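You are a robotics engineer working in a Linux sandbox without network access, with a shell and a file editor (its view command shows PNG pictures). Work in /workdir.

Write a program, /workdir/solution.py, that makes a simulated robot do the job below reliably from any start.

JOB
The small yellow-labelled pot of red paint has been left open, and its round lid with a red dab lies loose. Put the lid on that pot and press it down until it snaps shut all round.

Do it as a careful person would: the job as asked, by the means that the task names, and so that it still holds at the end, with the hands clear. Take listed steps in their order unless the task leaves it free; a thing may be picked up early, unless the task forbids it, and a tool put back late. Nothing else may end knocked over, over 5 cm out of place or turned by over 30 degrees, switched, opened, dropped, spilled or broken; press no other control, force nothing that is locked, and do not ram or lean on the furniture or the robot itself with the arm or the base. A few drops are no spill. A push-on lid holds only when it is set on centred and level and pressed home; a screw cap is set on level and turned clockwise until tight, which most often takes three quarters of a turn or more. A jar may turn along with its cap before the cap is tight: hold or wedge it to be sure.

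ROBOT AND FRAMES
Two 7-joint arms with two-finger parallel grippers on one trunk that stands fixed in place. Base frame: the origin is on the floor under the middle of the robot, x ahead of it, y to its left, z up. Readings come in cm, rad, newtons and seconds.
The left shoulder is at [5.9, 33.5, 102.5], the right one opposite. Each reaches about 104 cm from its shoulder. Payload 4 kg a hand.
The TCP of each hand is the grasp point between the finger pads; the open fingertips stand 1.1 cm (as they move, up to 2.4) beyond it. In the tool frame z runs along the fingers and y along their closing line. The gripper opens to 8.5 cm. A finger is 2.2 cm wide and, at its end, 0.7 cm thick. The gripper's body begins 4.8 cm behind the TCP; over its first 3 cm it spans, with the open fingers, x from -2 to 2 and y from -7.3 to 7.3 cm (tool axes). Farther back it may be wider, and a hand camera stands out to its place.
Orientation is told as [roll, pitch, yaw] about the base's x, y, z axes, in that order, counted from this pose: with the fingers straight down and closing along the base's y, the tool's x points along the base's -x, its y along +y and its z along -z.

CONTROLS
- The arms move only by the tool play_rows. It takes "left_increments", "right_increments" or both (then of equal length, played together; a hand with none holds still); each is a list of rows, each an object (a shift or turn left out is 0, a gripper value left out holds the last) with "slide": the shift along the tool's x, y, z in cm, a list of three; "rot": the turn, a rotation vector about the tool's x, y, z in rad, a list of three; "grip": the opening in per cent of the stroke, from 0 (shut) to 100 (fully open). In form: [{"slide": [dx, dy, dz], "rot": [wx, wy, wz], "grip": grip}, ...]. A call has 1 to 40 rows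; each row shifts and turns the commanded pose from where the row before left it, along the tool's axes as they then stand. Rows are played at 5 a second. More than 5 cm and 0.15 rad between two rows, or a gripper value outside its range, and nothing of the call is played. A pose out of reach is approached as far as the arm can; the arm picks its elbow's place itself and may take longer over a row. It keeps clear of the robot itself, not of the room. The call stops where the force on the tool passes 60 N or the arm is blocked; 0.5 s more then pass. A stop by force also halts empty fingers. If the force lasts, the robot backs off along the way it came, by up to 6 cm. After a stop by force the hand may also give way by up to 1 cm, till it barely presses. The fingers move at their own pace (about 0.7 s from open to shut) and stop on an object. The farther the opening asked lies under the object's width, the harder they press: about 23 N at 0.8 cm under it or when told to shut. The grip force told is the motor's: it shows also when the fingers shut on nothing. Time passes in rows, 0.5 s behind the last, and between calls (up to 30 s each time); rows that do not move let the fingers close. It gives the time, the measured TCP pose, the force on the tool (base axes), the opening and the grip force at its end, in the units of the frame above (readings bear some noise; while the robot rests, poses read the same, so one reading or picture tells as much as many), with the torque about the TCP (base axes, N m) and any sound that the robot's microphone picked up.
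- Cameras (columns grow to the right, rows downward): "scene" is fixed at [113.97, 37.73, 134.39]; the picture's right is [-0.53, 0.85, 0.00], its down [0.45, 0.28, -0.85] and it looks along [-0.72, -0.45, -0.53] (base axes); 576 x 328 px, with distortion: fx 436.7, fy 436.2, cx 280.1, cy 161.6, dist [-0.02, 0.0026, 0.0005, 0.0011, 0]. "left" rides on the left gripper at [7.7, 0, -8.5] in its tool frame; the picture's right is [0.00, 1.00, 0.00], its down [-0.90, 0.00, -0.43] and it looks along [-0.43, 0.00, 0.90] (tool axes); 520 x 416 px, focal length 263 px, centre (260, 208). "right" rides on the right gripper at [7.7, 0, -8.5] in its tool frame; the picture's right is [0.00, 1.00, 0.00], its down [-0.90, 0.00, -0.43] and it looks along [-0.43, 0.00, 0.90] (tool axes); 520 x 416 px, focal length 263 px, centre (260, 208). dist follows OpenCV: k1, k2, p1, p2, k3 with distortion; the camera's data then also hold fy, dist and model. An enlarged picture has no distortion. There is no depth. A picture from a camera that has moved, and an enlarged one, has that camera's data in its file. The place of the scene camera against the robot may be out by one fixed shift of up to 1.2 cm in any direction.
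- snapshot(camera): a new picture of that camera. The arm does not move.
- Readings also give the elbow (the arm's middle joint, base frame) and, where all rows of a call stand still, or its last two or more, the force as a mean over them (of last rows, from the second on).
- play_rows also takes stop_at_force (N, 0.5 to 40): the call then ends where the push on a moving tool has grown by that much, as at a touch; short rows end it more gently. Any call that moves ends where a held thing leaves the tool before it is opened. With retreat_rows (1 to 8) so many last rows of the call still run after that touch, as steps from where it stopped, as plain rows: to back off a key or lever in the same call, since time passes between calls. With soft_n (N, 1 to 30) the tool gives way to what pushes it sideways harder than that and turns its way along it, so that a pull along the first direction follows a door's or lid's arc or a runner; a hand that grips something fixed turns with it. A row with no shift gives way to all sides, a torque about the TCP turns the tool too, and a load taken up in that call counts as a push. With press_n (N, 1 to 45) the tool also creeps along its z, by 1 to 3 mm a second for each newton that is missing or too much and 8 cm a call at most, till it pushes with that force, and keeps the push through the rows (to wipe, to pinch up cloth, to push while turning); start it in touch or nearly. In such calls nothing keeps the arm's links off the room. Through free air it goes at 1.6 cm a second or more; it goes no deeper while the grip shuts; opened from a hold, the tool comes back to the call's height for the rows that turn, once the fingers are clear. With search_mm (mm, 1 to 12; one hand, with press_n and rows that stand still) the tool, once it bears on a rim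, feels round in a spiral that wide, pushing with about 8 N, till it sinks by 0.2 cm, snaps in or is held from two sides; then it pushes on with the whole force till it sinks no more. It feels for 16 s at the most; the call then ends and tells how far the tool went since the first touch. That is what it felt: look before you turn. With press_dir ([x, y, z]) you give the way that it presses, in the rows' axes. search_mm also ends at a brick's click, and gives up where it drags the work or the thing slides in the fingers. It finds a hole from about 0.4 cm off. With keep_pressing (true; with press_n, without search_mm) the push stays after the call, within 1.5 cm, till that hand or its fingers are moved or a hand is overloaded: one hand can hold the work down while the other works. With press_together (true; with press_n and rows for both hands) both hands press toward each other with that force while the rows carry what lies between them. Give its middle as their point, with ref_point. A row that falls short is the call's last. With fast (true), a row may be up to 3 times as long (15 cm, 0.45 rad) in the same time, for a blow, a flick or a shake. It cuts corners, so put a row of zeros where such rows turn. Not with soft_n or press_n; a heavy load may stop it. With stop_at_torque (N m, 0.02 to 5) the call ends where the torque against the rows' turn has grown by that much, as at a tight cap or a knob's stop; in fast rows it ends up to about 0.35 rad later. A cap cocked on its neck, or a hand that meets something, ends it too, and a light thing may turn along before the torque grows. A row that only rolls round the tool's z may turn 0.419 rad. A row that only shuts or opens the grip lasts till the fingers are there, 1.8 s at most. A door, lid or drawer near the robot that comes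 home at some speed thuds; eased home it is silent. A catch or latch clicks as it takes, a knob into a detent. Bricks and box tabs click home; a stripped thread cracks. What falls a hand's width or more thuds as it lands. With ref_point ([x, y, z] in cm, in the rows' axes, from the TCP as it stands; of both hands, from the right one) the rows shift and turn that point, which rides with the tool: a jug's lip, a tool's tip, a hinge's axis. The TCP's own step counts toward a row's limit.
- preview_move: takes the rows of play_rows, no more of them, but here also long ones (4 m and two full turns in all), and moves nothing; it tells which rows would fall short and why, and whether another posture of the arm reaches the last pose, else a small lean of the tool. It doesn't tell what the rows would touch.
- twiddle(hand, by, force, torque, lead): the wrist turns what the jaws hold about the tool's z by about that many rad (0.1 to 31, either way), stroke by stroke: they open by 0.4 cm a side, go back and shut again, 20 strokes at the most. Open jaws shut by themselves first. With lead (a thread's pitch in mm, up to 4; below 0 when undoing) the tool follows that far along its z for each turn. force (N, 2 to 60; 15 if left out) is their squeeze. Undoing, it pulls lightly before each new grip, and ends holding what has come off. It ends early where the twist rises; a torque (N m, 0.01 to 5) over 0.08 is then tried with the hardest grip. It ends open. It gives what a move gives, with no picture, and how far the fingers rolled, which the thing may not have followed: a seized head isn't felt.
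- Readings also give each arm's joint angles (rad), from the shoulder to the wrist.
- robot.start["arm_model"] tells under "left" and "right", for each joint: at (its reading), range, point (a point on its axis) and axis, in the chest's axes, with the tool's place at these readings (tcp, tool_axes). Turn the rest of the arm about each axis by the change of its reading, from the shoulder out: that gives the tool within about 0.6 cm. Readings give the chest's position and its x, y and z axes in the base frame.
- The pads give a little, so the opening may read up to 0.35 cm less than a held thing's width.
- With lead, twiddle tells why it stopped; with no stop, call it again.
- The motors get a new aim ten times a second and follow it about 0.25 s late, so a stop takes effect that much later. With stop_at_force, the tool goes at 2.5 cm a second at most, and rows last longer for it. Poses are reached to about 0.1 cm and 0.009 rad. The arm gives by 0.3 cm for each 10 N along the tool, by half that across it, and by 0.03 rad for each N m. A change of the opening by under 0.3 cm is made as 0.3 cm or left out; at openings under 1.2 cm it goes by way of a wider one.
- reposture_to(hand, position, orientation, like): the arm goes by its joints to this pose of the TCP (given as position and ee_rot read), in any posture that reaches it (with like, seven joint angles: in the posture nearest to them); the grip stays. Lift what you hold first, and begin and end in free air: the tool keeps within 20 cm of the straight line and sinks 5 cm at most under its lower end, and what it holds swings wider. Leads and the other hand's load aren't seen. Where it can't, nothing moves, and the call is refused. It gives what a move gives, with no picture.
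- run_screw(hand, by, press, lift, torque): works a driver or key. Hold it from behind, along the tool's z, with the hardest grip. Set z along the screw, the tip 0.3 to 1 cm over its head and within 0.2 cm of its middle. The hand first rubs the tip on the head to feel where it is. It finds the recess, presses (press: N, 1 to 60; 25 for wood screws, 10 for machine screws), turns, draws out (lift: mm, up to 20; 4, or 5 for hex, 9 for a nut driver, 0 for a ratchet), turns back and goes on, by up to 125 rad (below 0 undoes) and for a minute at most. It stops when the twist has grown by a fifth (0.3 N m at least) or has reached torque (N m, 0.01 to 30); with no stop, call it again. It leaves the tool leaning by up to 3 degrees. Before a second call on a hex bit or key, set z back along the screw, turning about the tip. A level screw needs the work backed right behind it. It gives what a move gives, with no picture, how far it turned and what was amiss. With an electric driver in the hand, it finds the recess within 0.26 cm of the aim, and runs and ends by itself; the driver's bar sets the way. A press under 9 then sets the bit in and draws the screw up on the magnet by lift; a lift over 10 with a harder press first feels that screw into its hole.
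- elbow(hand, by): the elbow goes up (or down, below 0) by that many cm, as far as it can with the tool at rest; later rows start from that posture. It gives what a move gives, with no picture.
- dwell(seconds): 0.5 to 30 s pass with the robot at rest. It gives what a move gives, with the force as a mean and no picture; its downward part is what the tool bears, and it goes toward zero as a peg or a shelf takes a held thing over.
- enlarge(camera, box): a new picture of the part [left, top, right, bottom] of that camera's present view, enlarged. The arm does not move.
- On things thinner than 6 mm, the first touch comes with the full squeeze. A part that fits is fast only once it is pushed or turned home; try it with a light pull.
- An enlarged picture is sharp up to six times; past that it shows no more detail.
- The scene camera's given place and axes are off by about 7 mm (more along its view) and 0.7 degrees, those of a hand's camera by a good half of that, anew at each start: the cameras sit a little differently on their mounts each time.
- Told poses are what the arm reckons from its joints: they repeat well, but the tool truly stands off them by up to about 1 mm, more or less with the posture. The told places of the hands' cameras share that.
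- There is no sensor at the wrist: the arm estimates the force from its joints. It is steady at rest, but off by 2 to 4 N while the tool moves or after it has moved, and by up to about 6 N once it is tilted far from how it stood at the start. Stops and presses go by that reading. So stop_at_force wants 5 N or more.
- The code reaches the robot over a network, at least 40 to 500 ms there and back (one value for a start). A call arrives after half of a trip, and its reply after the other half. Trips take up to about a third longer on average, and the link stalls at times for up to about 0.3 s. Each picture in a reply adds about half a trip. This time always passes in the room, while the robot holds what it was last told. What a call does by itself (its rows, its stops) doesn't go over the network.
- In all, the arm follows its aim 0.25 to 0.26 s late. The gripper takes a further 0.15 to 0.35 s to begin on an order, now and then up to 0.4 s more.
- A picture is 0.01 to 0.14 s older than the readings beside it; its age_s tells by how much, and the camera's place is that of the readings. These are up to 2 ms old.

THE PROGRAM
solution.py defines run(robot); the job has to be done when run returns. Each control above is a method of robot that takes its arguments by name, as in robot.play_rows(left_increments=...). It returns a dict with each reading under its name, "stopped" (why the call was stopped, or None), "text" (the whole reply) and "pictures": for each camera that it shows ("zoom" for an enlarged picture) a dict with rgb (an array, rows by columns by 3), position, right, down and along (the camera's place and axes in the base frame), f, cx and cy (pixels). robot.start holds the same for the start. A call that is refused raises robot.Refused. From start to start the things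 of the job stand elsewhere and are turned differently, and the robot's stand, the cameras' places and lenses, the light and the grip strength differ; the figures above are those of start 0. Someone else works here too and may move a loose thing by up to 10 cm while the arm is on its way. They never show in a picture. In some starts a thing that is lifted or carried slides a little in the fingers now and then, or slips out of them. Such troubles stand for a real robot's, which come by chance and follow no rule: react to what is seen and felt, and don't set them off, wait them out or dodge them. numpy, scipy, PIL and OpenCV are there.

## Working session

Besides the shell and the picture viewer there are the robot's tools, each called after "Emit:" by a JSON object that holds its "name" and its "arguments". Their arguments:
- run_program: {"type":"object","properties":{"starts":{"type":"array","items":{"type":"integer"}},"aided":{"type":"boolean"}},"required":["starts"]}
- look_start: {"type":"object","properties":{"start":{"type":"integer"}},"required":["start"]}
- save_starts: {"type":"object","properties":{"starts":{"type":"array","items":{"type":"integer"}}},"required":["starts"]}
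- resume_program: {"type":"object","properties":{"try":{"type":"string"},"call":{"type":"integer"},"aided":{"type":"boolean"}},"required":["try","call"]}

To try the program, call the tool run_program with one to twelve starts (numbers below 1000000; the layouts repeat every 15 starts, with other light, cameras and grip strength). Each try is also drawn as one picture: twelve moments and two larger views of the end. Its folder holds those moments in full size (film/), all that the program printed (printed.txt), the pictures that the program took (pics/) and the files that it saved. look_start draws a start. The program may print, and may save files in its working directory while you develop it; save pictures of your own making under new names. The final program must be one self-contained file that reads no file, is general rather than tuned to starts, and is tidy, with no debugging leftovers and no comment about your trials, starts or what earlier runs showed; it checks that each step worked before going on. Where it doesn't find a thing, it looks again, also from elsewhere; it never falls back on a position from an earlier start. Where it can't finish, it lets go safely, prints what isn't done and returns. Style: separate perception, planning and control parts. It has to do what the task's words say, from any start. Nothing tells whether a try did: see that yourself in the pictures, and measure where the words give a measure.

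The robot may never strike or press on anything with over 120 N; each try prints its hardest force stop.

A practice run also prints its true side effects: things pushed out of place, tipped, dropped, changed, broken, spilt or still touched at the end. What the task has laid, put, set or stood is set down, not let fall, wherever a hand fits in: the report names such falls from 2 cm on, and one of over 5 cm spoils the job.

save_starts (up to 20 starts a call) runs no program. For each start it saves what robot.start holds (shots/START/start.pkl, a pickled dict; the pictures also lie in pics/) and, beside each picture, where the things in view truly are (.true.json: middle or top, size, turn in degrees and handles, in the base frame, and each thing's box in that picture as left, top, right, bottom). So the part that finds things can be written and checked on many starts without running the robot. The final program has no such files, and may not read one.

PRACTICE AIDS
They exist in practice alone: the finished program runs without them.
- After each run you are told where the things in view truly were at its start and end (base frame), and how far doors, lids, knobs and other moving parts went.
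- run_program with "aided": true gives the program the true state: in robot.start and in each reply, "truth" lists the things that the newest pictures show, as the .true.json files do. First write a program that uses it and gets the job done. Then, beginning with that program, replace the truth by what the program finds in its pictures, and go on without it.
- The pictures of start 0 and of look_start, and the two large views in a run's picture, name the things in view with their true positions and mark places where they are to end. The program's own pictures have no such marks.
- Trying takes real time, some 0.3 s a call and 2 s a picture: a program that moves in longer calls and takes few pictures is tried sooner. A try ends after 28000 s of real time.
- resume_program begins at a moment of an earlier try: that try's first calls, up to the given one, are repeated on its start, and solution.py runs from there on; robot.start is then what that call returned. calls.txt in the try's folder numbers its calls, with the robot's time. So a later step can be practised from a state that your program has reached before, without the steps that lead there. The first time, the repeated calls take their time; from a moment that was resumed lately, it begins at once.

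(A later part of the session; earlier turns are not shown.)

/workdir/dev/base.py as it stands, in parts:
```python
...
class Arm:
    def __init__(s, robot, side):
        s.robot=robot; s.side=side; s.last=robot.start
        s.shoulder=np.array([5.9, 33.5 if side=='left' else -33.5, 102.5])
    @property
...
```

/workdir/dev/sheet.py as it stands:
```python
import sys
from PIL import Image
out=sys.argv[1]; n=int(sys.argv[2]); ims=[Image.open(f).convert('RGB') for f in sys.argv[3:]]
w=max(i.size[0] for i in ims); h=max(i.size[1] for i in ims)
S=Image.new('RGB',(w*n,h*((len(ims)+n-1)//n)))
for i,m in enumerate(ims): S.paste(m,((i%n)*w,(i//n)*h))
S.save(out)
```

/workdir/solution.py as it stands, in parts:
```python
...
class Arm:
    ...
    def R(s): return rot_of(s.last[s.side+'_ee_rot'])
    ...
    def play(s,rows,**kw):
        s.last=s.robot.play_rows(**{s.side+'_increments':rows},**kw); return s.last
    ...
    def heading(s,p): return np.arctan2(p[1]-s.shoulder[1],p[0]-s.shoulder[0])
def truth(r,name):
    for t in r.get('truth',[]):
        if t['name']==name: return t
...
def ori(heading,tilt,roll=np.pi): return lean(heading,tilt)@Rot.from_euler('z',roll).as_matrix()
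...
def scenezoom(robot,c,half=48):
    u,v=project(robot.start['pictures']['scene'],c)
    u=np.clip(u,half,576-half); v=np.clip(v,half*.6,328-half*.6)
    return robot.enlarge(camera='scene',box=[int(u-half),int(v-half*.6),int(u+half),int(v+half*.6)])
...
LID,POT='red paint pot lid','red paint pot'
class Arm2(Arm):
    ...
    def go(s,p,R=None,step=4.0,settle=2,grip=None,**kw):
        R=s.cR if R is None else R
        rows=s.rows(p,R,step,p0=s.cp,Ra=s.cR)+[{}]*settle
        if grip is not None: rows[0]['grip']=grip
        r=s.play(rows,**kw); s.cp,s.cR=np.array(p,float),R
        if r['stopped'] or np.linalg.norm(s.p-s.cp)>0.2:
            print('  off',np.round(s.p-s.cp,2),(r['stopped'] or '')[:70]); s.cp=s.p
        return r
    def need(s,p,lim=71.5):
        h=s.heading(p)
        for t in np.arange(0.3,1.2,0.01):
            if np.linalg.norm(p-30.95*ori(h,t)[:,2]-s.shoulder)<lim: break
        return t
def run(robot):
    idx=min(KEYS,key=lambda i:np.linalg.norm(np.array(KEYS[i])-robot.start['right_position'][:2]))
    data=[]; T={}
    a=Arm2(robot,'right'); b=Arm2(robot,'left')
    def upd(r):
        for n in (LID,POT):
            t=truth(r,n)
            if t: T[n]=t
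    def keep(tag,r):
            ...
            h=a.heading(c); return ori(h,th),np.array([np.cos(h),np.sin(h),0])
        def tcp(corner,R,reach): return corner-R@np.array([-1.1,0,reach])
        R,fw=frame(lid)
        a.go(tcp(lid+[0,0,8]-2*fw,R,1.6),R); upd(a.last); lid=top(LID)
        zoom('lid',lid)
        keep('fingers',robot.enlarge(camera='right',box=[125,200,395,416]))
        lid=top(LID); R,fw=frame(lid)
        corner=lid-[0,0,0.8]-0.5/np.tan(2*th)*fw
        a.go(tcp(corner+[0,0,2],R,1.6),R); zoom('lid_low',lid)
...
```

```bash
cd /workdir; python3 -c "
import pickle
for i in range(15):
    d=pickle.load(open(f'shots/{i}/start.pkl','rb'))
    print(i,d['left_joint angles'],d['right_joint angles'])
"; ls runs/006_start8; cat runs/006_start8/calls.txt | tr '\n' ';'
python3 - <<'EOF'
import pickle,numpy as np
from PIL import Image
rows=[]
for s,tags in ((8,['lid','held','pot','hover','shut']),(11,['lid','held','pot','hover','set']),(5,['lid','held','pot','hover','shut'])):
    D={d['tag']:d for d in pickle.load(open(f'runs/006_start{s}/data.pkl','rb'))}
    rows.append(np.hstack([np.array(Image.fromarray(D[t]['pic']['rgb']).resize((340,272))) for t in tags]))
Image.fromarray(np.vstack(rows)).save('/tmp/s.png')
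EOF
```

```text
0 [-0.112, 0.337, -0.449, 1.417, 0.145, 1.421, 2.805] [-0.339, 0.511, -0.942, 1.45, 0.415, 1.388, 2.525]
1 [-0.005, 0.323, -0.635, 1.477, 0.194, 1.407, 2.505] [0.452, 0.518, 0.948, 1.384, -0.419, 1.445, -2.656]
2 [0.22, 0.344, -0.415, 1.388, 0.138, 1.438, 2.51] [-0.456, 0.529, -1.051, 1.527, 0.464, 1.353, 2.506]
3 [-0.009, 0.374, -0.702, 1.478, 0.243, 1.379, 2.436] [-0.497, 0.295, -1.121, 1.492, 0.267, 1.518, 2.522]
4 [-0.19, 0.534, -0.841, 1.367, 0.393, 1.412, 2.503] [-0.459, 0.559, -1.129, 1.466, 0.506, 1.433, 2.461]
5 [-0.073, 0.344, -0.731, 1.503, 0.232, 1.382, 2.47] [-0.478, 0.524, -1.098, 1.478, 0.468, 1.422, 2.506]
6 [-0.171, 0.538, -0.81, 1.386, 0.387, 1.381, 2.503] [-0.403, 0.332, -1.049, 1.562, 0.29, 1.415, 2.473]
7 [0.103, 0.295, -0.492, 1.375, 0.138, 1.504, 2.553] [-0.695, 0.323, -1.328, 1.552, 0.314, 1.511, 2.501]
8 [0.209, 0.316, -0.393, 1.391, 0.12, 1.457, 2.545] [-0.717, 0.703, -1.283, 1.457, 0.674, 1.473, 2.583]
9 [-0.194, 0.567, -0.855, 1.419, 0.429, 1.347, 2.464] [-0.25, 0.278, -0.846, 1.468, 0.208, 1.487, 2.546]
10 [-0.187, 0.548, -0.869, 1.34, 0.414, 1.438, 2.48] [-0.04, 0.342, -0.688, 1.508, 0.218, 1.368, 2.477]
11 [0.215, 0.372, -0.459, 1.386, 0.164, 1.421, 2.47] [-0.66, 0.333, -1.314, 1.541, 0.323, 1.513, 2.484]
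12 [0.143, 0.255, -0.386, 1.403, 0.096, 1.501, 2.618] [-0.291, 0.279, -0.867, 1.548, 0.211, 1.412, 2.552]
13 [-0.279, 0.539, -0.916, 1.433, 0.428, 1.375, 2.491] [0.087, 0.319, -0.552, 1.37, 0.166, 1.499, 2.517]
14 [-0.091, 0.543, -0.717, 1.382, 0.358, 1.347, 2.508] [-0.675, 0.682, -1.215, 1.415, 0.637, 1.471, 2.621]
calls.txt
data.pkl
film
film.png
pics
printed.txt
solution.py
1 2.4 s play_rows;2 5.3 s play_rows;3 8.7 s play_rows;4 8.7 s snapshot;5 11.1 s play_rows;6 11.1 s snapshot;7 11.2 s enlarge;8 11.3 s enlarge;9 12.7 s play_rows;10 12.7 s snapshot;11 12.8 s enlarge;12 13.6 s play_rows;13 16.1 s play_rows;14 17.2 s play_rows;15 19.0 s play_rows;16 20.5 s play_rows;17 20.6 s snapshot;18 20.6 s enlarge;19 22.6 s play_rows;20 22.7 s snapshot;21 22.7 s enlarge;22 22.8 s snapshot;23 22.9 s enlarge;24 24.3 s play_rows;25 25.4 s play_rows;26 25.5 s snapshot;27 25.6 s enlarge;28 27.4 s play_rows;29 29.2 s play_rows;30 30.3 s play_rows;31 30.4 s snapshot;32 30.5 s enlarge;33 32.3 s play_rows;34 35.6 s play_rows;35 37.2 s play_rows;36 38.7 s play_rows;37 40.3 s play_rows;38 41.8 s play_rows;39 42.6 s play_rows;40 44.3 s play_rows;41 44.4 s snapshot;42 44.5 s enlarge;
```

View /tmp/s.png

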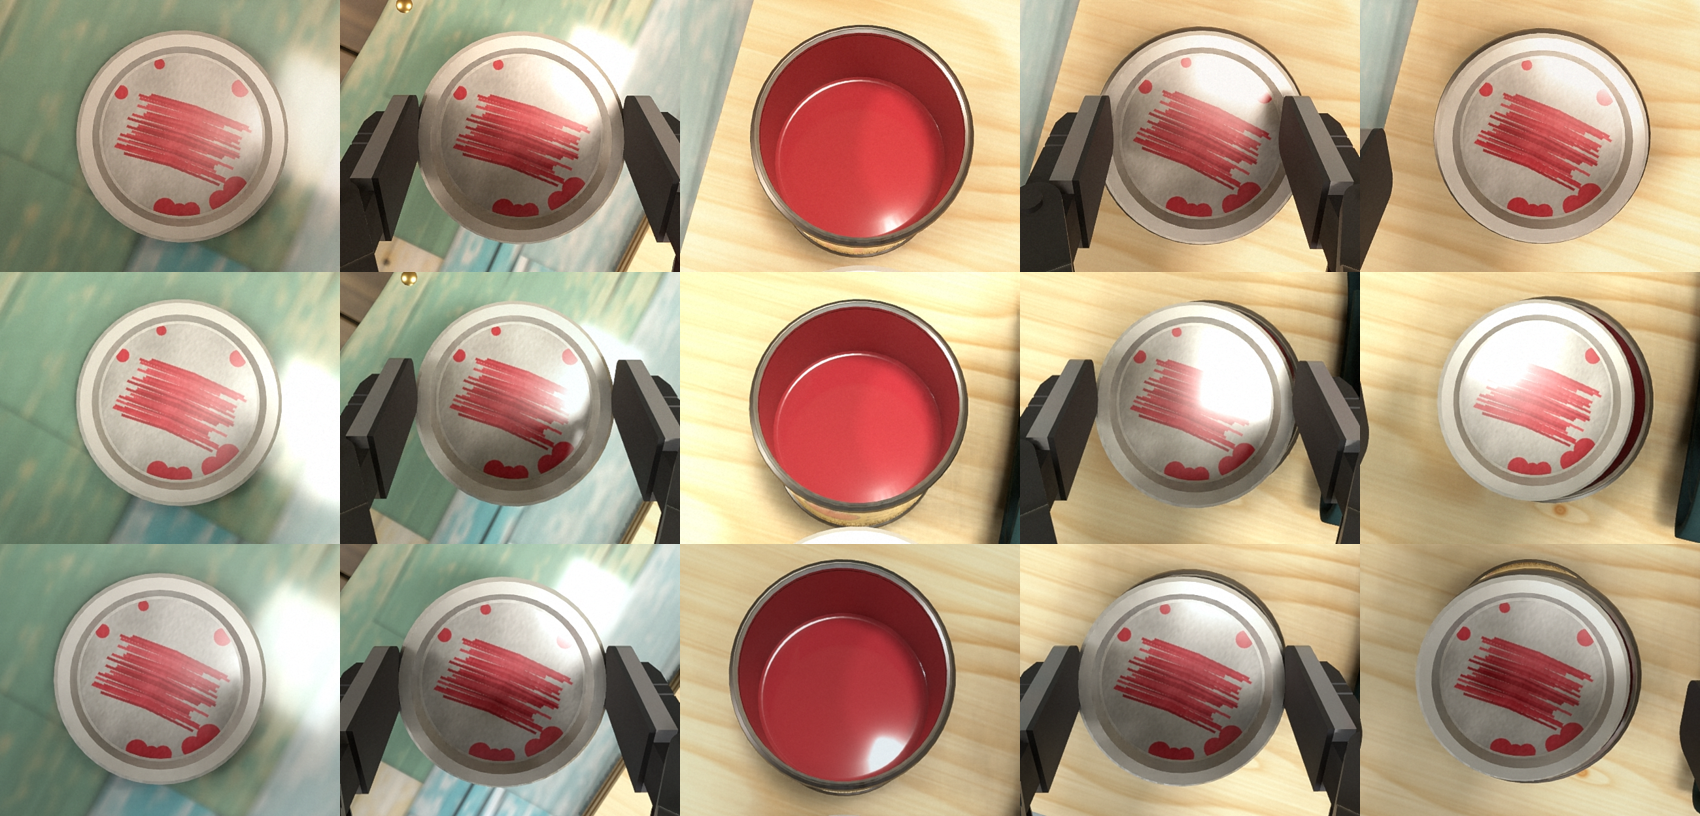

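```bash
cd /workdir; python3 - <<'EOF'
s=open('solution.py').read()
open('dev/base2.py','w').write(s[:s.index('def run(robot)')]+'''
def tcp(corner,R,reach): return corner-R@np.array([-1.1,0,reach])
def st(a,tag):
    l,p=truth(a.last,LID),truth(a.last,POT)
    print(tag,a.p,a.last[a.side+'_force'],'lid',l and (l['centre'],l['tilt'],l['foot_top_z']),'pot',p and p['centre'][:2],[x for x in a.last['text'].split('\\n') if 'heard' in x or 'search' in x or 'touch' in x],(a.last['stopped'] or '')[25:60])
''')
EOF
cat dev/base2.py > solution.py; cat >> solution.py <<'EOF'
def run(robot):
    a=Arm2(robot,'right'); a.play([{'grip':0}]); a.cp=a.p
    scenezoom(robot,np.array([85.8,-14.9,82.]),32)
    lid=np.array(truth(a.last,LID)['centre'])+[0,0,.4]
    h=a.heading(lid); th=a.need(lid+[0,0,5]); R=ori(h,th); fw=np.array([np.cos(h),np.sin(h),0])
    for ratio,fs in ((0.25,(20,)),(0.4,(20,)),(0.33,(20,30,38))):
        a.go(tcp(lid+[0,0,1],R,2.4),R); st(a,'free')
        a.go(a.cp-[0,0,2.0],step=0.2,settle=0,stop_at_force=6); st(a,'touch'); p0=a.p
        d=np.array([0,0,-1.])-ratio*fw; d/=np.linalg.norm(d)
        for f in fs:
            a.play([{}]*5,press_n=f,press_dir=(R.T@d).tolist()); st(a,'press %g %d'%(ratio,f))
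        a.cp=a.p; a.go(a.cp-5.5*d)
    scenezoom(robot,np.array([85.8,-14.9,82.]),32)
EOF
```

```text
(no output)
```

Emit:
{"name": "resume_program", "arguments": {"try": "006_start8", "call": 41, "aided": true}}

```text
start 8: the program crashed; ended at 46 s after 1 calls; force stops 0; side effects: none; picture: runs/007_start8/film.png
truly, at the start (base frame, cm): red paint pot middle [85.6, -15.0, 80.0], turned -165.0 degrees; gift tag middle [83.8, -41.5, 80.8], turned -82.0 degrees; folded apron middle [84.1, -38.6, 79.0], turned -90.0 degrees; plywood board middle [83.3, -37.9, 76.5], turned -93.0 degrees
truly, at the end (base frame, cm): red paint pot middle [85.8, -14.9, 80.0], turned -165.0 degrees; red paint pot lid middle [85.9, -14.9, 83.0], turned -107.0 degrees; flowered beaker middle [104.7, -28.3, 81.1], turned -65.0 degrees; folded apron middle [84.1, -38.6, 79.0], turned -90.0 degrees; plywood board middle [83.4, -37.9, 76.5], turned -93.0 degrees; gift tag middle [83.8, -41.5, 80.8], turned -82.0 degrees; flowered beaker middle [104.7, -38.8, 81.1], turned -69.0 degrees; small water tub middle [121.7, -16.8, 85.5], turned -76.0 degrees
Traceback (most recent call last):
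  File "solution.py", line 83, in run
    scenezoom(robot,np.array([85.8,-14.9,82.]),32)
    ~~~~~~~~~^^^^^^^^^^^^^^^^^^^^^^^^^^^^^^^^^^^^^
  File "solution.py", line 55, in scenezoom
    u,v=project(robot.start['pictures']['scene'],c)
                ~~~~~~~~~~~~~~~~~~~~~~~^^^^^^^^^
KeyError: 'scene'
```

```bash
cd /workdir; sed -i "s/u,v=project(robot.start\['pictures'\]\['scene'\],c)/u,v=project(robot.snapshot(camera='scene')['pictures']['scene'],c)/" dev/base.py dev/base2.py solution.py
python3 - <<'EOF'
for f in ('dev/base2.py','solution.py'):
    s=open(f).read().replace("s.last=robot.start\n","s.last=robot.start if side+'_position' in robot.start else robot.dwell(seconds=0.5)\n"); open(f,'w').write(s)
EOF
```

```text
(no output)
```

Emit:
{"name": "resume_program", "arguments": {"try": "006_start8", "call": 40, "aided": true}}

```text
start 8: the program ran to its end; ended at 69 s after 19 calls; force stops 0; side effects: none; picture: runs/008_start8/film.png
truly, at the start (base frame, cm): red paint pot middle [85.6, -15.0, 80.0], turned -165.0 degrees; gift tag middle [83.8, -41.5, 80.8], turned -82.0 degrees; folded apron middle [84.1, -38.6, 79.0], turned -90.0 degrees; plywood board middle [83.3, -37.9, 76.5], turned -93.0 degrees
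truly, at the end (base frame, cm): red paint pot middle [85.7, -15.0, 80.0], turned -165.0 degrees; red paint pot lid middle [85.7, -15.0, 83.0], turned -107.0 degrees; flowered beaker middle [104.7, -28.3, 81.1], turned -65.0 degrees; folded apron middle [84.1, -38.6, 79.0], turned -90.0 degrees; plywood board middle [83.4, -37.9, 76.5], turned -93.0 degrees; gift tag middle [83.8, -41.5, 80.8], turned -82.0 degrees; flowered beaker middle [104.7, -38.8, 81.1], turned -69.0 degrees; small water tub middle [121.7, -16.8, 85.5], turned -76.0 degrees
free [ 85.92 -14.85  87.1 ] [-0.2, -2.8, -1.7] lid ([85.9, -14.9, 83.0], 0, [82.6, 83.4]) pot [85.8, -14.9] [] 
  off [-0.01  0.04  1.  ] stopped in row 8 (right hand): the force on the tool changed by as muc
touch [ 85.94 -14.85  86.04] [-0.3, -0.4, 0.5] lid ([85.9, -14.9, 83.0], 0, [82.6, 83.4]) pot [85.8, -14.9] [] and): the force on the tool changed
press 0.25 20 [ 85.88 -14.84  85.98] [1.3, -0.2, 16.6] lid ([85.9, -14.9, 83.0], 0, [82.6, 83.4]) pot [85.8, -14.9] [] 
  off [-0.41 -0.1  -2.03] 
free [ 85.94 -14.96  86.99] [-0.5, 0.3, -0.4] lid ([85.8, -14.9, 83.0], 0, [82.6, 83.4]) pot [85.8, -14.9] [] 
  off [-0.02 -0.06  0.98] stopped in row 9 (right hand): the force on the tool changed by as muc
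touch [ 85.93 -14.95  86.02] [-0.1, -0.1, 1.2] lid ([85.9, -14.9, 83.0], 0, [82.6, 83.4]) pot [85.8, -14.9] [] and): the force on the tool changed
press 0.4 20 [ 85.82 -14.97  85.97] [5.1, 1.0, 15.6] lid ([85.8, -14.9, 83.0], 0, [82.6, 83.4]) pot [85.8, -14.9] [] 
  off [-0.66 -0.16 -1.95] 
free [ 85.96 -14.88  87.05] [-0.3, 0.4, 0.5] lid ([85.8, -15.0, 83.0], 0, [82.6, 83.4]) pot [85.7, -15.0] [] 
  off [0.03 0.06 0.99] stopped in row 10 (right hand): the force on the tool changed by as mu
touch [ 85.98 -14.83  86.03] [-1.3, -0.4, -0.1] lid ([85.8, -15.0, 83.0], 0, [82.6, 83.4]) pot [85.8, -14.9] [] hand): the force on the tool change
press 0.33 20 [ 85.86 -14.86  85.94] [1.8, 0.5, 16.8] lid ([85.8, -15.0, 83.0], 0, [82.6, 83.4]) pot [85.7, -15.0] [] 
press 0.33 30 [ 85.8  -14.89  86.01] [-0.5, -0.4, 1.7] lid ([85.8, -15.0, 83.0], 0, [82.6, 83.4]) pot [85.7, -15.0] [] and): the arm was blocked; the comm
press 0.33 38 [ 85.72 -14.9   85.94] [-1.2, 0.9, 25.1] lid ([85.8, -15.0, 83.0], 0, [82.6, 83.4]) pot [85.7, -15.0] [] 
  off [-0.9  -0.29 -2.77]
```

```bash
cd /workdir; python3 dev/sheet.py /tmp/s.png 2 $(ls runs/008_start8/pics/*zoom.png | tail -1) $(ls runs/004_start0/pics/*zoom.png | tail -1)
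```

```text
(no output)
```

View /tmp/s.png

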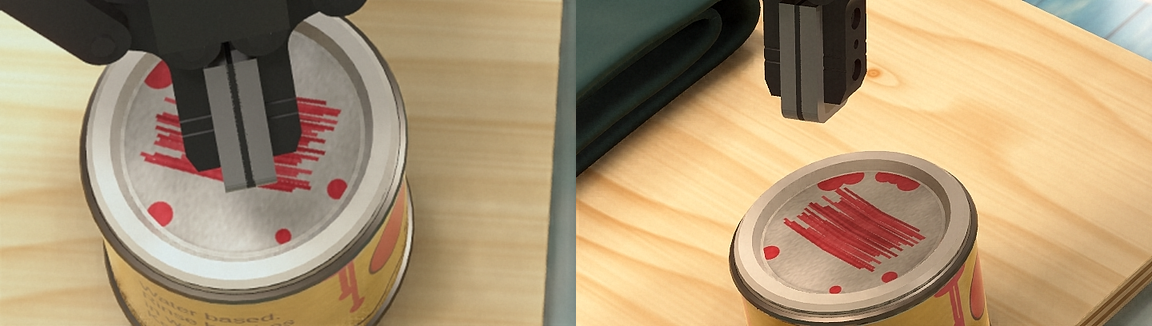

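```bash
cd /workdir; cat > dev/fing.py <<'EOF'
import pickle,numpy as np,cv2,glob
from scipy.optimize import least_squares
from scipy.ndimage import map_coordinates, gaussian_filter1d
from scipy.spatial.transform import Rotation as Rot
def outline(gap,tip=1.1,rad=0.5,hw=1.1,inset=0.0):
    pts=[];tan=[]
    for s in (-1,1):
        y=s*(gap/2+inset)
        phi=0.68
        for yy in np.linspace(0.12,0.5,6): pts.append([hw-rad+rad*np.cos(phi),y+s*yy,tip-rad+rad*np.sin(phi)]); tan.append([0,-1,0])
        for x in np.linspace(-0.45,0.45,8): pts.append([x,y,tip]); tan.append([s,0,0])
        for z in np.linspace(0.8,2.8,10): pts.append([-hw,y,tip-z]); tan.append([0,0,s])
    return np.array(pts),np.array(tan,float)
out=[];rows=[]
for f in sorted(glob.glob('runs/006_start*/data.pkl'),key=lambda s:int(s.split('start')[1].split('/')[0])):
    D={d['tag']:d for d in pickle.load(open(f,'rb'))}
    if 'fingers' not in D: continue
    d=D['fingers']; pic=d['pic']; C=np.stack([pic['right'],pic['down'],pic['along']],1)
    pos=d['R'].T@(pic['position']-d['p']); Ct=d['R'].T@C
    P,Tn=outline(8.5)
    def proj(P,x):
        q=(P-pos-x[:3])@(Ct@Rot.from_rotvec(x[3:]).as_matrix())
        return np.stack([pic['cx']+pic['f']*q[:,0]/q[:,2],pic['cy']+pic['f']*q[:,1]/q[:,2]],1)-0.5
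    g=np.log(pic['rgb'].astype(float).mean(2)+20)
    x=np.zeros(6)
    for w in (30,10,5):
        uv=proj(P,x); t=proj(P+0.01*Tn,x)-uv; t/=np.linalg.norm(t,axis=1)[:,None]; n=np.stack([t[:,1],-t[:,0]],1)
        s=np.arange(-w,w+.01,0.25)
        pr=map_coordinates(g,[uv[:,1,None]+n[:,1,None]*s,uv[:,0,None]+n[:,0,None]*s],order=1,mode='nearest')
        gr=np.abs(gaussian_filter1d(pr,4,axis=1,order=1)); k=gr.argmax(1)
        e=uv+n*s[k][:,None]
        res=lambda x: np.r_[((proj(P,x)-e)*n).sum(1),x[:3]/0.4*0.5,x[3:]/0.0005*0.5*np.array([1,1,0.07])]
        x=least_squares(res,x,loss='soft_l1',f_scale=0.5).x
    r=res(x)[:len(P)]
    print(f[5:16],'gap',d['gap'],'mount',pos.round(2),'pitch %.3f'%np.arctan2(-Ct[0,2],Ct[2,2]),'f %.0f'%(pic['f']/(520/270)),'corr',x.round(3),'med',np.median(abs(r)).round(2),[np.median(r[a:b]).round(1) for a,b in((0,6),(6,14),(14,24),(24,30),(30,38),(38,48))])
    im=pic['rgb'].copy()
    for u,v in proj(P,np.zeros(6)): cv2.circle(im,(int(u),int(v)),1,(255,0,0),-1)
    for u,v in proj(P,x): cv2.circle(im,(int(round(u)),int(round(v))),1,(0,255,0),-1)
    rows.append(im); out.append(x)
print(np.mean(out,0).round(3),np.std(out,0).round(3))
cv2.imwrite('/tmp/s.png',np.hstack(rows[:3])[:,:,::-1])
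EOF
python3 dev/fing.py | sed 's/np.float64//g'
```

```text
006_start0/ gap 8.51 mount [ 7.7  -0.1  -8.42] pitch 0.446 f 263 corr [-0.336  0.104  0.173  0.     0.    -0.004] med 0.21 [(-0.0), (-0.2), (0.2), (-0.4), (-0.2), (0.2)]
006_start2/ gap 8.52 mount [ 7.74 -0.03 -8.4 ] pitch 0.445 f 263 corr [-0.381  0.124 -0.572  0.     0.    -0.001] med 0.18 [(-0.2), (-0.2), (0.2), (-0.2), (-0.2), (0.2)]
006_start3/ gap 8.52 mount [ 7.61  0.03 -8.46] pitch 0.446 f 263 corr [-0.172  0.226  0.82   0.    -0.    -0.002] med 0.23 [(-0.2), (-0.2), (0.2), (-0.2), (-0.2), (0.2)]
006_start4/ gap 8.5 mount [ 7.63 -0.01 -8.44] pitch 0.446 f 263 corr [-0.141  0.017  0.264  0.     0.    -0.   ] med 0.19 [(-0.1), (-0.2), (0.2), (-0.2), (-0.2), (0.3)]
006_start5/ gap 8.52 mount [ 7.6  -0.08 -8.36] pitch 0.445 f 263 corr [-0.158  0.303  0.378  0.     0.     0.002] med 0.24 [(0.2), (0.0), (0.1), (-0.3), (-0.4), (0.4)]
006_start6/ gap 8.53 mount [ 7.61 -0.05 -8.49] pitch 0.446 f 263 corr [0.155 0.333 0.321 0.    0.    0.   ] med 0.16 [(0.0), (-0.0), (0.2), (-0.0), (-0.0), (0.2)]
006_start7/ gap 8.5 mount [ 7.62  0.06 -8.45] pitch 0.443 f 263 corr [ 0.385 -0.008 -0.379  0.     0.    -0.001] med 0.16 [(0.2), (0.0), (0.1), (-0.2), (-0.3), (0.2)]
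006_start8/ gap 8.52 mount [ 7.72 -0.06 -8.39] pitch 0.444 f 263 corr [-0.195 -0.339  0.261  0.    -0.    -0.002] med 0.22 [(-0.1), (-0.2), (0.2), (-0.0), (-0.2), (0.2)]
006_start9/ gap 8.53 mount [ 7.72  0.04 -8.44] pitch 0.443 f 263 corr [-0.06   0.073 -0.012  0.    -0.    -0.002] med 0.19 [(-0.0), (-0.2), (0.2), (-0.1), (-0.2), (0.2)]
006_start10 gap 8.53 mount [ 7.71 -0.05 -8.42] pitch 0.442 f 263 corr [-0.045  0.324  0.519 -0.    -0.    -0.004] med 0.18 [(-0.1), (-0.0), (-0.1), (0.3), (0.1), (-0.0)]
006_start11 gap 8.53 mount [ 7.63 -0.04 -8.48] pitch 0.445 f 263 corr [-0.168 -0.188 -0.118  0.    -0.    -0.006] med 0.15 [(-0.2), (-0.3), (0.1), (0.2), (0.1), (-0.1)]
[-0.101  0.088  0.151  0.     0.    -0.002] [0.205 0.204 0.38  0.    0.    0.002]
```

View /tmp/s.png

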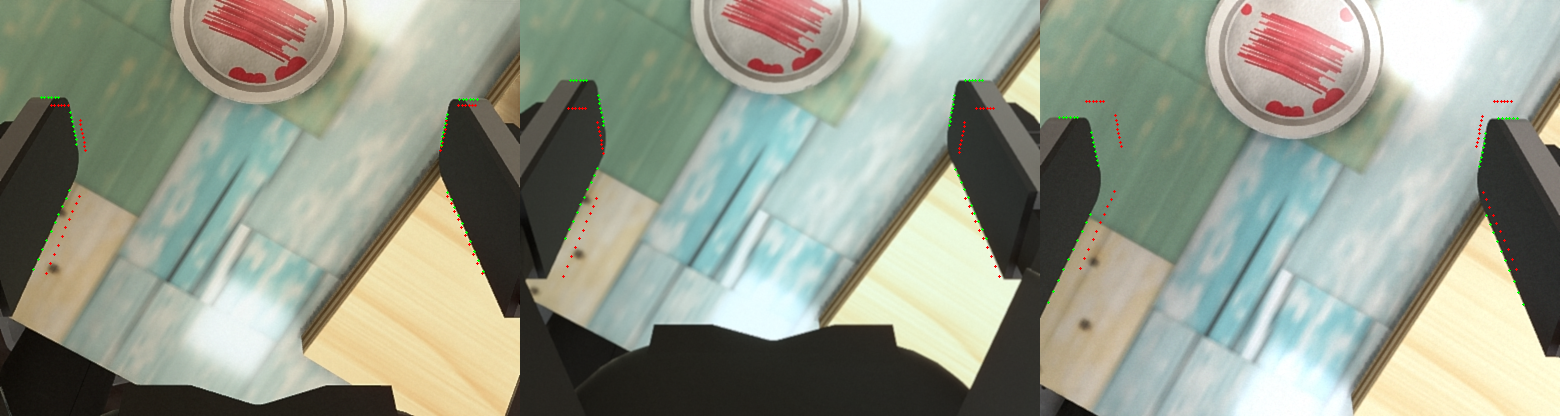

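```bash
cd /workdir; cat > dev/geom.py <<'EOF'
import pickle,numpy as np,cv2,glob,json
from PIL import Image
from scipy.optimize import least_squares
from scipy.ndimage import map_coordinates, gaussian_filter1d
def load(f):
    p=json.load(open(f+'.json')); p={k:np.array(v) if isinstance(v,list) else v for k,v in p.items()}; p['rgb']=np.array(Image.open(f+'.png').convert('RGB')); return p
def proj(pic,P):
    d=P-pic['position']; z=d@pic['along']
    return np.stack([pic['cx']+pic['f']*(d@pic['right'])/z,pic['cy']+pic['f']*(d@pic['down'])/z],-1)-0.5
A=np.linspace(0,2*np.pi,120,endpoint=False); U=np.stack([np.cos(A),np.sin(A),0*A],1)
def edges(pic,c,r,h,w):
    s=np.arange(-w,w+1e-6,0.005)
    uv=proj(pic,c+[0,0,h]+U[:,None]*(r+s)[None,:,None])
    pr=np.stack([map_coordinates(pic['rgb'][...,k].astype(float),[uv[...,1],uv[...,0]],order=1) for k in range(3)],-1)
    g=np.linalg.norm(gaussian_filter1d(pr,3,axis=1,order=1),axis=2); k=g.argmax(1)
    return uv[np.arange(len(A)),k],g.max(1)
def fit(pic,c,rings,ws):
    rings=np.array(rings,float); x=np.r_[c,rings[1:].ravel()]
    for w in ws:
        rr=np.vstack([rings[:1],x[3:].reshape(-1,2)])
        E=[edges(pic,x[:3],r,h,w) for r,h in rr]
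        def res(x):
            rr=np.vstack([rings[:1],x[3:].reshape(-1,2)]); o=[]
            for (r,h),(e,g) in zip(rr,E):
                d=pic['along']+np.outer((e[:,0]+.5-pic['cx'])/pic['f'],pic['right'])+np.outer((e[:,1]+.5-pic['cy'])/pic['f'],pic['down'])
                P=pic['position']+d*((x[2]+h-pic['position'][2])/d[:,2])[:,None]
                o.append((np.linalg.norm(P[:,:2]-x[:2],axis=1)-r)*np.minimum(g,1))
            return np.concatenate(o)
        x=least_squares(res,x,loss='cauchy',f_scale=0.01).x
    rr=np.vstack([rings[:1],x[3:].reshape(-1,2)]); print(x[:3].round(2),rr.round(3).tolist(),np.median(abs(res(x))).round(4))
    im=cv2.resize(pic['rgb'],None,fx=1.5,fy=1.5,interpolation=cv2.INTER_CUBIC)
    for r,h in rr:
        for u,v in proj(pic,x[:3]+[0,0,h]+U*r)[::2]: cv2.circle(im,(int((u+.5)*1.5),int((v+.5)*1.5)),1,(0,0,255),-1)
    return im
def init(pic,c,r):
    best=None
    g=cv2.GaussianBlur(pic['rgb'].astype(np.float32),(0,0),1.5); m=np.sqrt((cv2.Sobel(g,-1,1,0)**2+cv2.Sobel(g,-1,0,1)**2).sum(2)); m=np.minimum(m,150)
    G=np.stack(np.meshgrid(*[np.arange(-.7,.71,.035)]*3),-1).reshape(-1,3)
    uv=np.round(proj(pic,(c+G)[:,None]+U[None,::3]*r)).astype(int)
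    return (c+G)[m[np.clip(uv[...,1],0,415),np.clip(uv[...,0],0,519)].mean(1).argmax()]
p=load('runs/002_start0/pics/005_zoom'); c=init(p,np.array([72,7,76.6]),3.5)
a=fit(p,c,[(3.5,0),(3.3,0.1),(2.95,0.1),(2.72,-0.2)],(0.1,0.08,0.06,0.05,0.04))
p=load('runs/002_start0/pics/016_zoom'); c=init(p,np.array([76.5,-7.2,82.7]),3.6)
b=fit(p,c,[(3.6,0),(3.33,0.1)],(0.1,0.08,0.06,0.05,0.04))
cv2.imwrite('/tmp/s.png',np.hstack([a,b])[:,:,::-1])
for s in (0,2,3,4,5,7):
    D={d['tag']:d for d in pickle.load(open(f'runs/006_start{s}/data.pkl','rb'))}
    t=D['pot']['truth']['red paint pot']; p=D['pot']['pic']
    fit(p,init(p,np.array(t['centre'])+[0,0,2.7],3.6),[(3.6,0),(3.33,0.1)],(0.1,0.08,0.06,0.05,0.04))
EOF
python3 dev/geom.py
```

```text
[71.64  6.83 77.  ] [[3.5, 0.0], [3.348, 0.159], [2.946, 0.16], [2.753, -0.136]] 0.0043
[76.81 -7.01 82.41] [[3.6, 0.0], [3.404, 0.024]] 0.0054
[76.98 -6.94 82.6 ] [[3.6, 0.0], [3.278, 0.21]] 0.0038
[ 75.05 -14.94  82.92] [[3.6, 0.0], [3.29, 0.099]] 0.0049
[83.83 -8.27 82.99] [[3.6, 0.0], [3.319, 0.368]] 0.0045
[ 86.11 -10.05  82.38] [[3.6, 0.0], [3.403, 0.182]] 0.0045
[ 76.91 -12.93  82.68] [[3.6, 0.0], [3.381, -0.062]] 0.0053
[ 82.83 -12.84  82.92] [[3.6, 0.0], [3.286, 0.12]] 0.0049
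```

View /tmp/s.png

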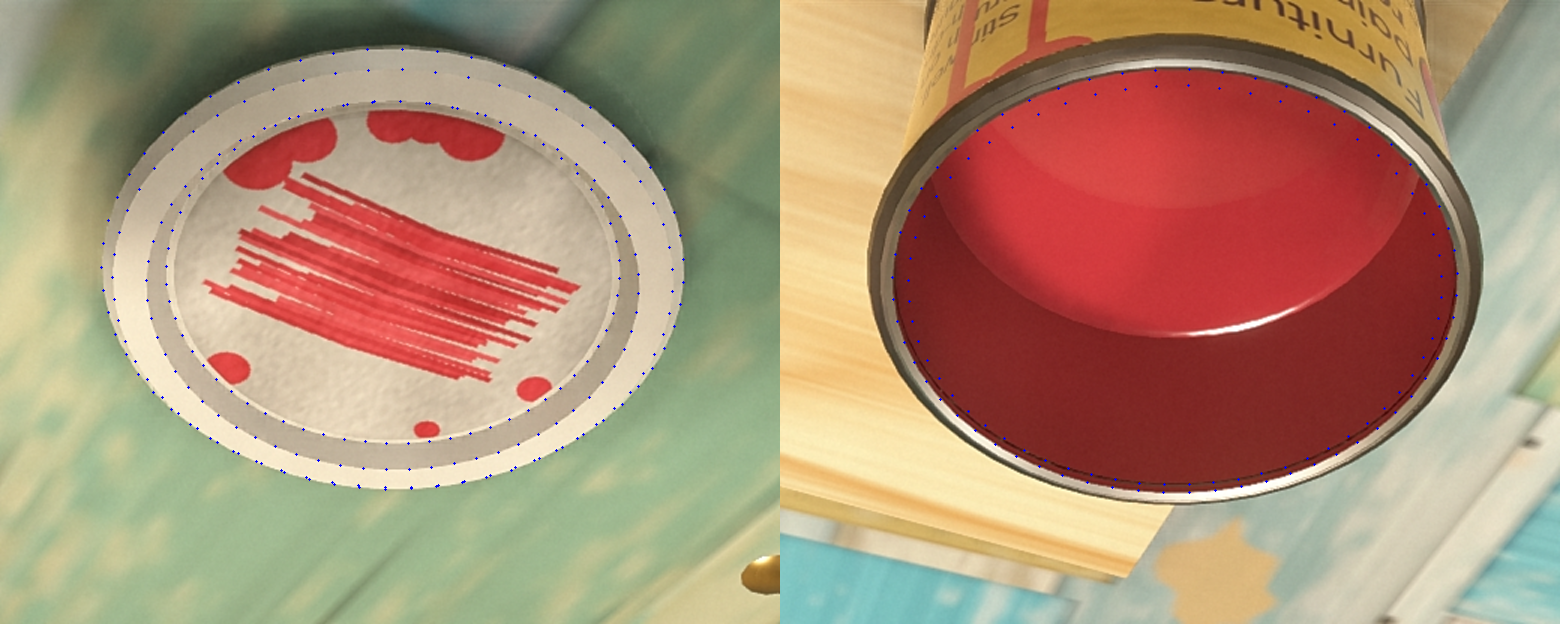

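```bash
cd /workdir; cat dev/base2.py > solution.py; cat >> solution.py <<'EOF'
def run(robot):
    a=Arm2(robot,'right'); a.play([{'grip':0}]); a.cp=a.p
    for trial in range(3):
        lid=np.array(truth(a.last,LID)['centre'])+[0,0,.4]; pot=np.array(truth(a.last,POT)['centre'])
        h=a.heading(lid); th=a.need(lid+[0,0,5]); R=ori(h,th); fw=np.array([np.cos(h),np.sin(h),0])
        off=(pot-lid)*[1,1,0]; n=np.linalg.norm(off); tilted=truth(a.last,LID)['tilt']>2
        at=lid-(off/n*(3.25) if tilted else 0)
        a.go(tcp(at+[0,0,1.5],R,2.4),R); st(a,'free')
        a.go(a.cp-[0,0,2.0],step=0.2,settle=0,stop_at_force=6); st(a,'touch'); p0=a.p
        d=np.array([0,0,-1.])-0.23*fw; d/=np.linalg.norm(d)
        a.play([{}]*4,press_n=6,press_dir=(R.T@d).tolist()); st(a,'lean')
        for k in range(4):
            e=(p0+off-a.p)*[1,1,0]
            if np.linalg.norm(e)<0.05: break
            a.play([{'slide':(R.T@e/2).tolist()}]*2+[{}]); st(a,'drag')
        if not tilted:
            a.play([{}]*6,press_n=20,press_dir=(R.T@d).tolist()); st(a,'press')
        done='snap' in a.last['text']
        a.cp=a.p; a.go(a.cp-4.5*d); st(a,'up')
        if done: break
EOF
```

```text
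(no output)
```

Emit:
{"name": "resume_program", "arguments": {"try": "006_start5", "call": 30, "aided": true}}

```text
start 5: the program ran to its end; ended at 51 s after 10 calls; force stops 0; side effects: none; picture: runs/009_start5/film.png
truly, at the start (base frame, cm): red paint pot middle [76.8, -13.3, 80.0], turned 64.0 degrees; gift tag middle [78.8, -36.5, 80.8], turned -82.0 degrees; folded apron middle [79.0, -33.6, 79.0], turned -90.0 degrees; plywood board middle [78.3, -32.9, 76.5], turned -93.0 degrees
truly, at the end (base frame, cm): red paint pot middle [76.9, -13.3, 80.0], turned 64.0 degrees; red paint pot lid middle [76.9, -13.3, 82.9], turned -103.0 degrees; folded apron middle [79.1, -33.6, 79.0], turned -90.0 degrees; plywood board middle [78.3, -32.9, 76.5], turned -93.0 degrees; gift tag middle [78.8, -36.5, 80.8], turned -82.0 degrees; flowered beaker middle [99.7, -23.3, 81.1], turned -65.0 degrees; white paint brush middle [102.6, -22.7, 85.9], turned -78.0 degrees; flowered beaker middle [99.7, -33.8, 81.1], turned -69.0 degrees; pink-flecked paint brush middle [102.7, -33.7, 86.2], turned -90.0 degrees; flowered beaker middle [99.0, -43.0, 81.1], turned -73.0 degrees; plain wooden paint brush middle [102.1, -42.3, 86.4], turned -76.0 degrees; small water tub middle [116.7, -11.8, 85.5], turned -76.0 degrees
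free [ 76.9  -12.98  87.45] [0.0, -1.4, -0.4] lid ([76.6, -13.1, 83.0], 0, [82.6, 83.4]) pot [76.8, -13.3] [] 
  off [ 0.08 -0.02  0.46] 
touch [ 77.01 -13.03  85.98] [0.5, -2.5, 4.4] lid ([76.7, -13.1, 83.0], 0, [82.6, 83.4]) pot [76.8, -13.3] [] 
lean [ 77.02 -13.01  85.97] [0.2, -2.1, 6.4] lid ([76.7, -13.1, 83.0], 0, [82.6, 83.4]) pot [76.8, -13.3] [] 
drag [ 77.13 -13.15  85.98] [-0.1, -1.3, 5.9] lid ([76.8, -13.2, 83.0], 0, [82.6, 83.4]) pot [76.8, -13.2] [] 
drag [ 77.17 -13.15  85.97] [-1.9, -0.7, 6.6] lid ([76.9, -13.2, 83.0], 0, [82.6, 83.4]) pot [76.8, -13.2] [] 
drag [ 77.18 -13.16  85.97] [-1.7, -0.7, 6.6] lid ([76.9, -13.2, 83.0], 0, [82.6, 83.4]) pot [76.8, -13.2] [] 
drag [ 77.19 -13.15  85.94] [-1.3, 0.1, 6.4] lid ([76.9, -13.2, 83.0], 0, [82.6, 83.4]) pot [76.8, -13.2] [] 
press [ 77.13 -13.15  85.82] [-3.5, -0.7, 20.3] lid ([76.9, -13.2, 82.9], 0, [82.5, 83.3]) pot [76.9, -13.2] ['heard: snap'] 
  off [-0.27 -0.4  -2.03] 
up [ 77.83 -13.27  88.18] [0.3, -1.2, -1.2] lid ([76.9, -13.3, 82.9], 0, [82.5, 83.3]) pot [76.9, -13.3] []
```

Emit:
{"name": "resume_program", "arguments": {"try": "006_start11", "call": 30, "aided": true}}

```text
start 11: the program ran to its end; ended at 77 s after 27 calls; force stops 0; side effects: none; picture: runs/010_start11/film.png
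truly, at the start (base frame, cm): red paint pot middle [81.8, -15.6, 80.0], turned -59.0 degrees
truly, at the end (base frame, cm): red paint pot middle [81.7, -15.6, 80.0], turned -59.0 degrees; red paint pot lid middle [81.8, -15.6, 82.8], turned -102.0 degrees; folded apron middle [84.0, -33.6, 79.0], turned -90.0 degrees; plywood board middle [83.3, -32.9, 76.5], turned -93.0 degrees; gift tag middle [83.8, -36.5, 80.8], turned -82.0 degrees; flowered beaker middle [104.7, -23.3, 81.1], turned -65.0 degrees; flowered beaker middle [104.7, -33.8, 81.1], turned -69.0 degrees; small water tub middle [121.7, -11.8, 85.5], turned -76.0 degrees
1.1, -3.7, 3.1] lid ([82.0, -15.8, 82.8], 0, [82.5, 83.2]) pot [81.8, -15.6] [] 
up [ 82.46 -12.07  90.43] [-0.2, -4.4, 2.0] lid ([82.0, -15.8, 82.8], 0, [82.5, 83.2]) pot [81.8, -15.6] [] 
free [ 82.29 -15.76  87.31] [0.2, -2.8, 0.2] lid ([82.0, -15.8, 82.8], 0, [82.5, 83.2]) pot [81.8, -15.6] [] 
  off [0.06 0.   0.5 ] stopped in row 10 (right hand): the force on the tool changed by as mu
touch [ 82.39 -15.72  85.82] [1.0, -2.8, 3.4] lid ([82.0, -15.8, 82.8], 0, [82.5, 83.2]) pot [81.8, -15.6] [] hand): the force on the tool change
lean [ 82.34 -15.75  85.81] [0.9, -1.1, 5.8] lid ([82.0, -15.8, 82.8], 0, [82.5, 83.2]) pot [81.8, -15.6] [] 
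drag [ 82.26 -15.67  85.8 ] [1.5, -3.4, 5.9] lid ([81.9, -15.8, 82.8], 0, [82.5, 83.2]) pot [81.8, -15.6] [] 
drag [ 82.14 -15.56  85.81] [2.5, -4.7, 5.5] lid ([81.8, -15.7, 82.8], 0, [82.5, 83.2]) pot [81.8, -15.6] [] 
drag [ 82.14 -15.55  85.81] [1.9, -4.7, 5.7] lid ([81.8, -15.6, 82.8], 0, [82.5, 83.2]) pot [81.8, -15.6] [] 
drag [ 82.19 -15.49  85.8 ] [1.0, -4.2, 6.0] lid ([81.9, -15.6, 82.8], 0, [82.5, 83.2]) pot [81.8, -15.6] ['heard: snap'] 
press [ 82.17 -15.48  85.76] [0.2, -4.8, 19.2] lid ([81.9, -15.6, 82.8], 0, [82.4, 83.2]) pot [81.8, -15.6] [] 
  off [-0.32  0.08 -1.57] 
up [ 82.83 -15.17  88.58] [-1.1, -2.9, 1.2] lid ([81.9, -15.6, 82.8], 0, [82.5, 83.2]) pot [81.8, -15.6] [] 
free [ 82.26 -15.53  87.32] [0.6, -1.9, 0.8] lid ([81.9, -15.6, 82.8], 0, [82.5, 83.2]) pot [81.8, -15.6] [] 
  off [0.05 0.   0.5 ] stopped in row 10 (right hand): the force on the tool changed by as mu
touch [ 82.28 -15.52  85.82] [0.2, -3.6, 1.9] lid ([81.9, -15.6, 82.8], 0, [82.5, 83.2]) pot [81.8, -15.6] [] hand): the force on the tool change
lean [ 82.26 -15.52  85.81] [1.5, -3.1, 5.4] lid ([81.9, -15.6, 82.8], 0, [82.5, 83.2]) pot [81.8, -15.6] [] 
drag [ 82.25 -15.52  85.81] [1.4, -3.2, 5.5] lid ([81.9, -15.6, 82.8], 0, [82.5, 83.2]) pot [81.8, -15.6] [] 
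drag [ 82.12 -15.52  85.79] [3.2, -2.6, 4.6] lid ([81.8, -15.6, 82.8], 0, [82.5, 83.2]) pot [81.7, -15.6] [] 
drag [ 82.13 -15.53  85.78] [1.4, -2.4, 5.3] lid ([81.8, -15.6, 82.8], 0, [82.5, 83.2]) pot [81.7, -15.6] [] 
drag [ 82.14 -15.52  85.78] [0.3, -3.1, 5.7] lid ([81.8, -15.6, 82.8], 0, [82.5, 83.2]) pot [81.7, -15.6] [] 
press [ 82.11 -15.53  85.75] [-1.5, -3.6, 19.9] lid ([81.8, -15.6, 82.8], 0, [82.4, 83.2]) pot [81.7, -15.6] [] 
  off [-0.39 -0.11 -1.92] 
up [ 82.7  -15.41  88.22] [-1.4, -4.4, 0.6] lid ([81.8, -15.6, 82.8], 0, [82.5, 83.2]) pot [81.7, -15.6] []
```

Emit:
{"name": "resume_program", "arguments": {"try": "006_start3", "call": 30, "aided": true}}

```text
start 3: the program ran to its end; ended at 66 s after 17 calls; force stops 0; side effects: none; picture: runs/011_start3/film.png
truly, at the start (base frame, cm): red paint pot middle [83.9, -8.5, 80.0], turned 109.0 degrees; red paint pot lid middle [77.0, 7.0, 76.4], turned -90.0 degrees
truly, at the end (base frame, cm): red paint pot middle [83.7, -8.7, 80.0], turned 109.0 degrees; red paint pot lid middle [83.7, -8.7, 82.9], turned -103.0 degrees; flowered beaker middle [99.7, -23.3, 81.1], turned -65.0 degrees; white paint brush middle [102.6, -22.7, 85.9], turned -78.0 degrees; folded apron middle [79.1, -33.6, 79.0], turned -90.0 degrees; plywood board middle [78.4, -32.9, 76.5], turned -93.0 degrees; gift tag middle [78.8, -36.5, 80.8], turned -82.0 degrees; small water tub middle [116.7, -11.8, 85.5], turned -76.0 degrees; round wax brush middle [108.5, 27.5, 83.9], turned -90.0 degrees
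  off [-0.74 -0.38  0.21] 
free [86.52 -7.21 87.85] [-1.2, -2.2, -1.8] lid ([84.3, -8.3, 83.1], 7, [82.1, 84.0]) pot [83.9, -8.5] [] 
  off [0.03 0.02 0.44] 
touch [86.55 -7.19 86.29] [-1.7, -3.1, 2.7] lid ([84.4, -8.3, 83.3], 0, [82.9, 83.7]) pot [83.9, -8.5] [] 
lean [86.54 -7.2  86.27] [-1.7, -3.2, 5.2] lid ([84.4, -8.3, 83.3], 0, [82.9, 83.7]) pot [83.9, -8.5] [] 
drag [86.3  -7.31 86.29] [-0.1, -2.4, 4.5] lid ([84.2, -8.4, 83.0], 5, [82.2, 83.9]) pot [83.8, -8.6] [] 
drag [85.93 -7.49 86.01] [-1.8, -2.1, 3.2] lid ([83.8, -8.6, 83.1], 3, [82.5, 83.8]) pot [83.8, -8.6] [] 
drag [86.1  -7.45 86.02] [-2.9, -2.3, 3.0] lid ([84.0, -8.5, 83.2], 5, [82.4, 84.1]) pot [83.9, -8.6] [] 
drag [86.22 -7.35 86.06] [-2.9, -3.5, 3.5] lid ([84.1, -8.5, 83.3], 7, [82.3, 84.3]) pot [84.0, -8.5] [] 
  off [-0.54 -0.16 -2.26] 
up [86.64 -7.2  88.19] [-2.5, -1.6, -0.6] lid ([83.9, -8.5, 83.0], 0, [82.6, 83.4]) pot [83.8, -8.6] [] 
free [84.01 -8.54 87.63] [-0.9, -1.9, -2.4] lid ([83.9, -8.5, 83.0], 0, [82.6, 83.4]) pot [83.8, -8.6] [] 
  off [ 0.03 -0.06  0.51] stopped in row 10 (right hand): the force on the tool changed by as mu
touch [84.   -8.54 86.05] [-1.3, -2.4, 0.2] lid ([83.9, -8.5, 83.0], 0, [82.6, 83.4]) pot [83.9, -8.5] [] hand): the force on the tool change
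lean [83.97 -8.53 86.01] [-1.3, -1.3, 5.5] lid ([83.9, -8.5, 83.0], 0, [82.6, 83.4]) pot [83.9, -8.5] [] 
drag [83.91 -8.55 86.03] [0.3, 0.4, 4.9] lid ([83.8, -8.5, 83.0], 0, [82.6, 83.4]) pot [83.9, -8.5] [] 
drag [83.89 -8.58 86.03] [0.7, 0.5, 4.8] lid ([83.8, -8.6, 83.0], 0, [82.6, 83.4]) pot [83.9, -8.6] [] 
drag [83.86 -8.62 86.03] [1.0, 1.4, 4.6] lid ([83.8, -8.6, 83.0], 0, [82.6, 83.4]) pot [83.8, -8.6] [] 
press [83.87 -8.61 85.9 ] [-1.4, 0.3, 17.8] lid ([83.8, -8.6, 82.9], 0, [82.5, 83.3]) pot [83.8, -8.6] ['heard: snap'] 
  off [-0.58 -0.37 -2.44] 
up [84.25 -8.67 87.85] [-1.3, -1.4, -1.1] lid ([83.7, -8.7, 82.9], 0, [82.5, 83.3]) pot [83.7, -8.7] []
```

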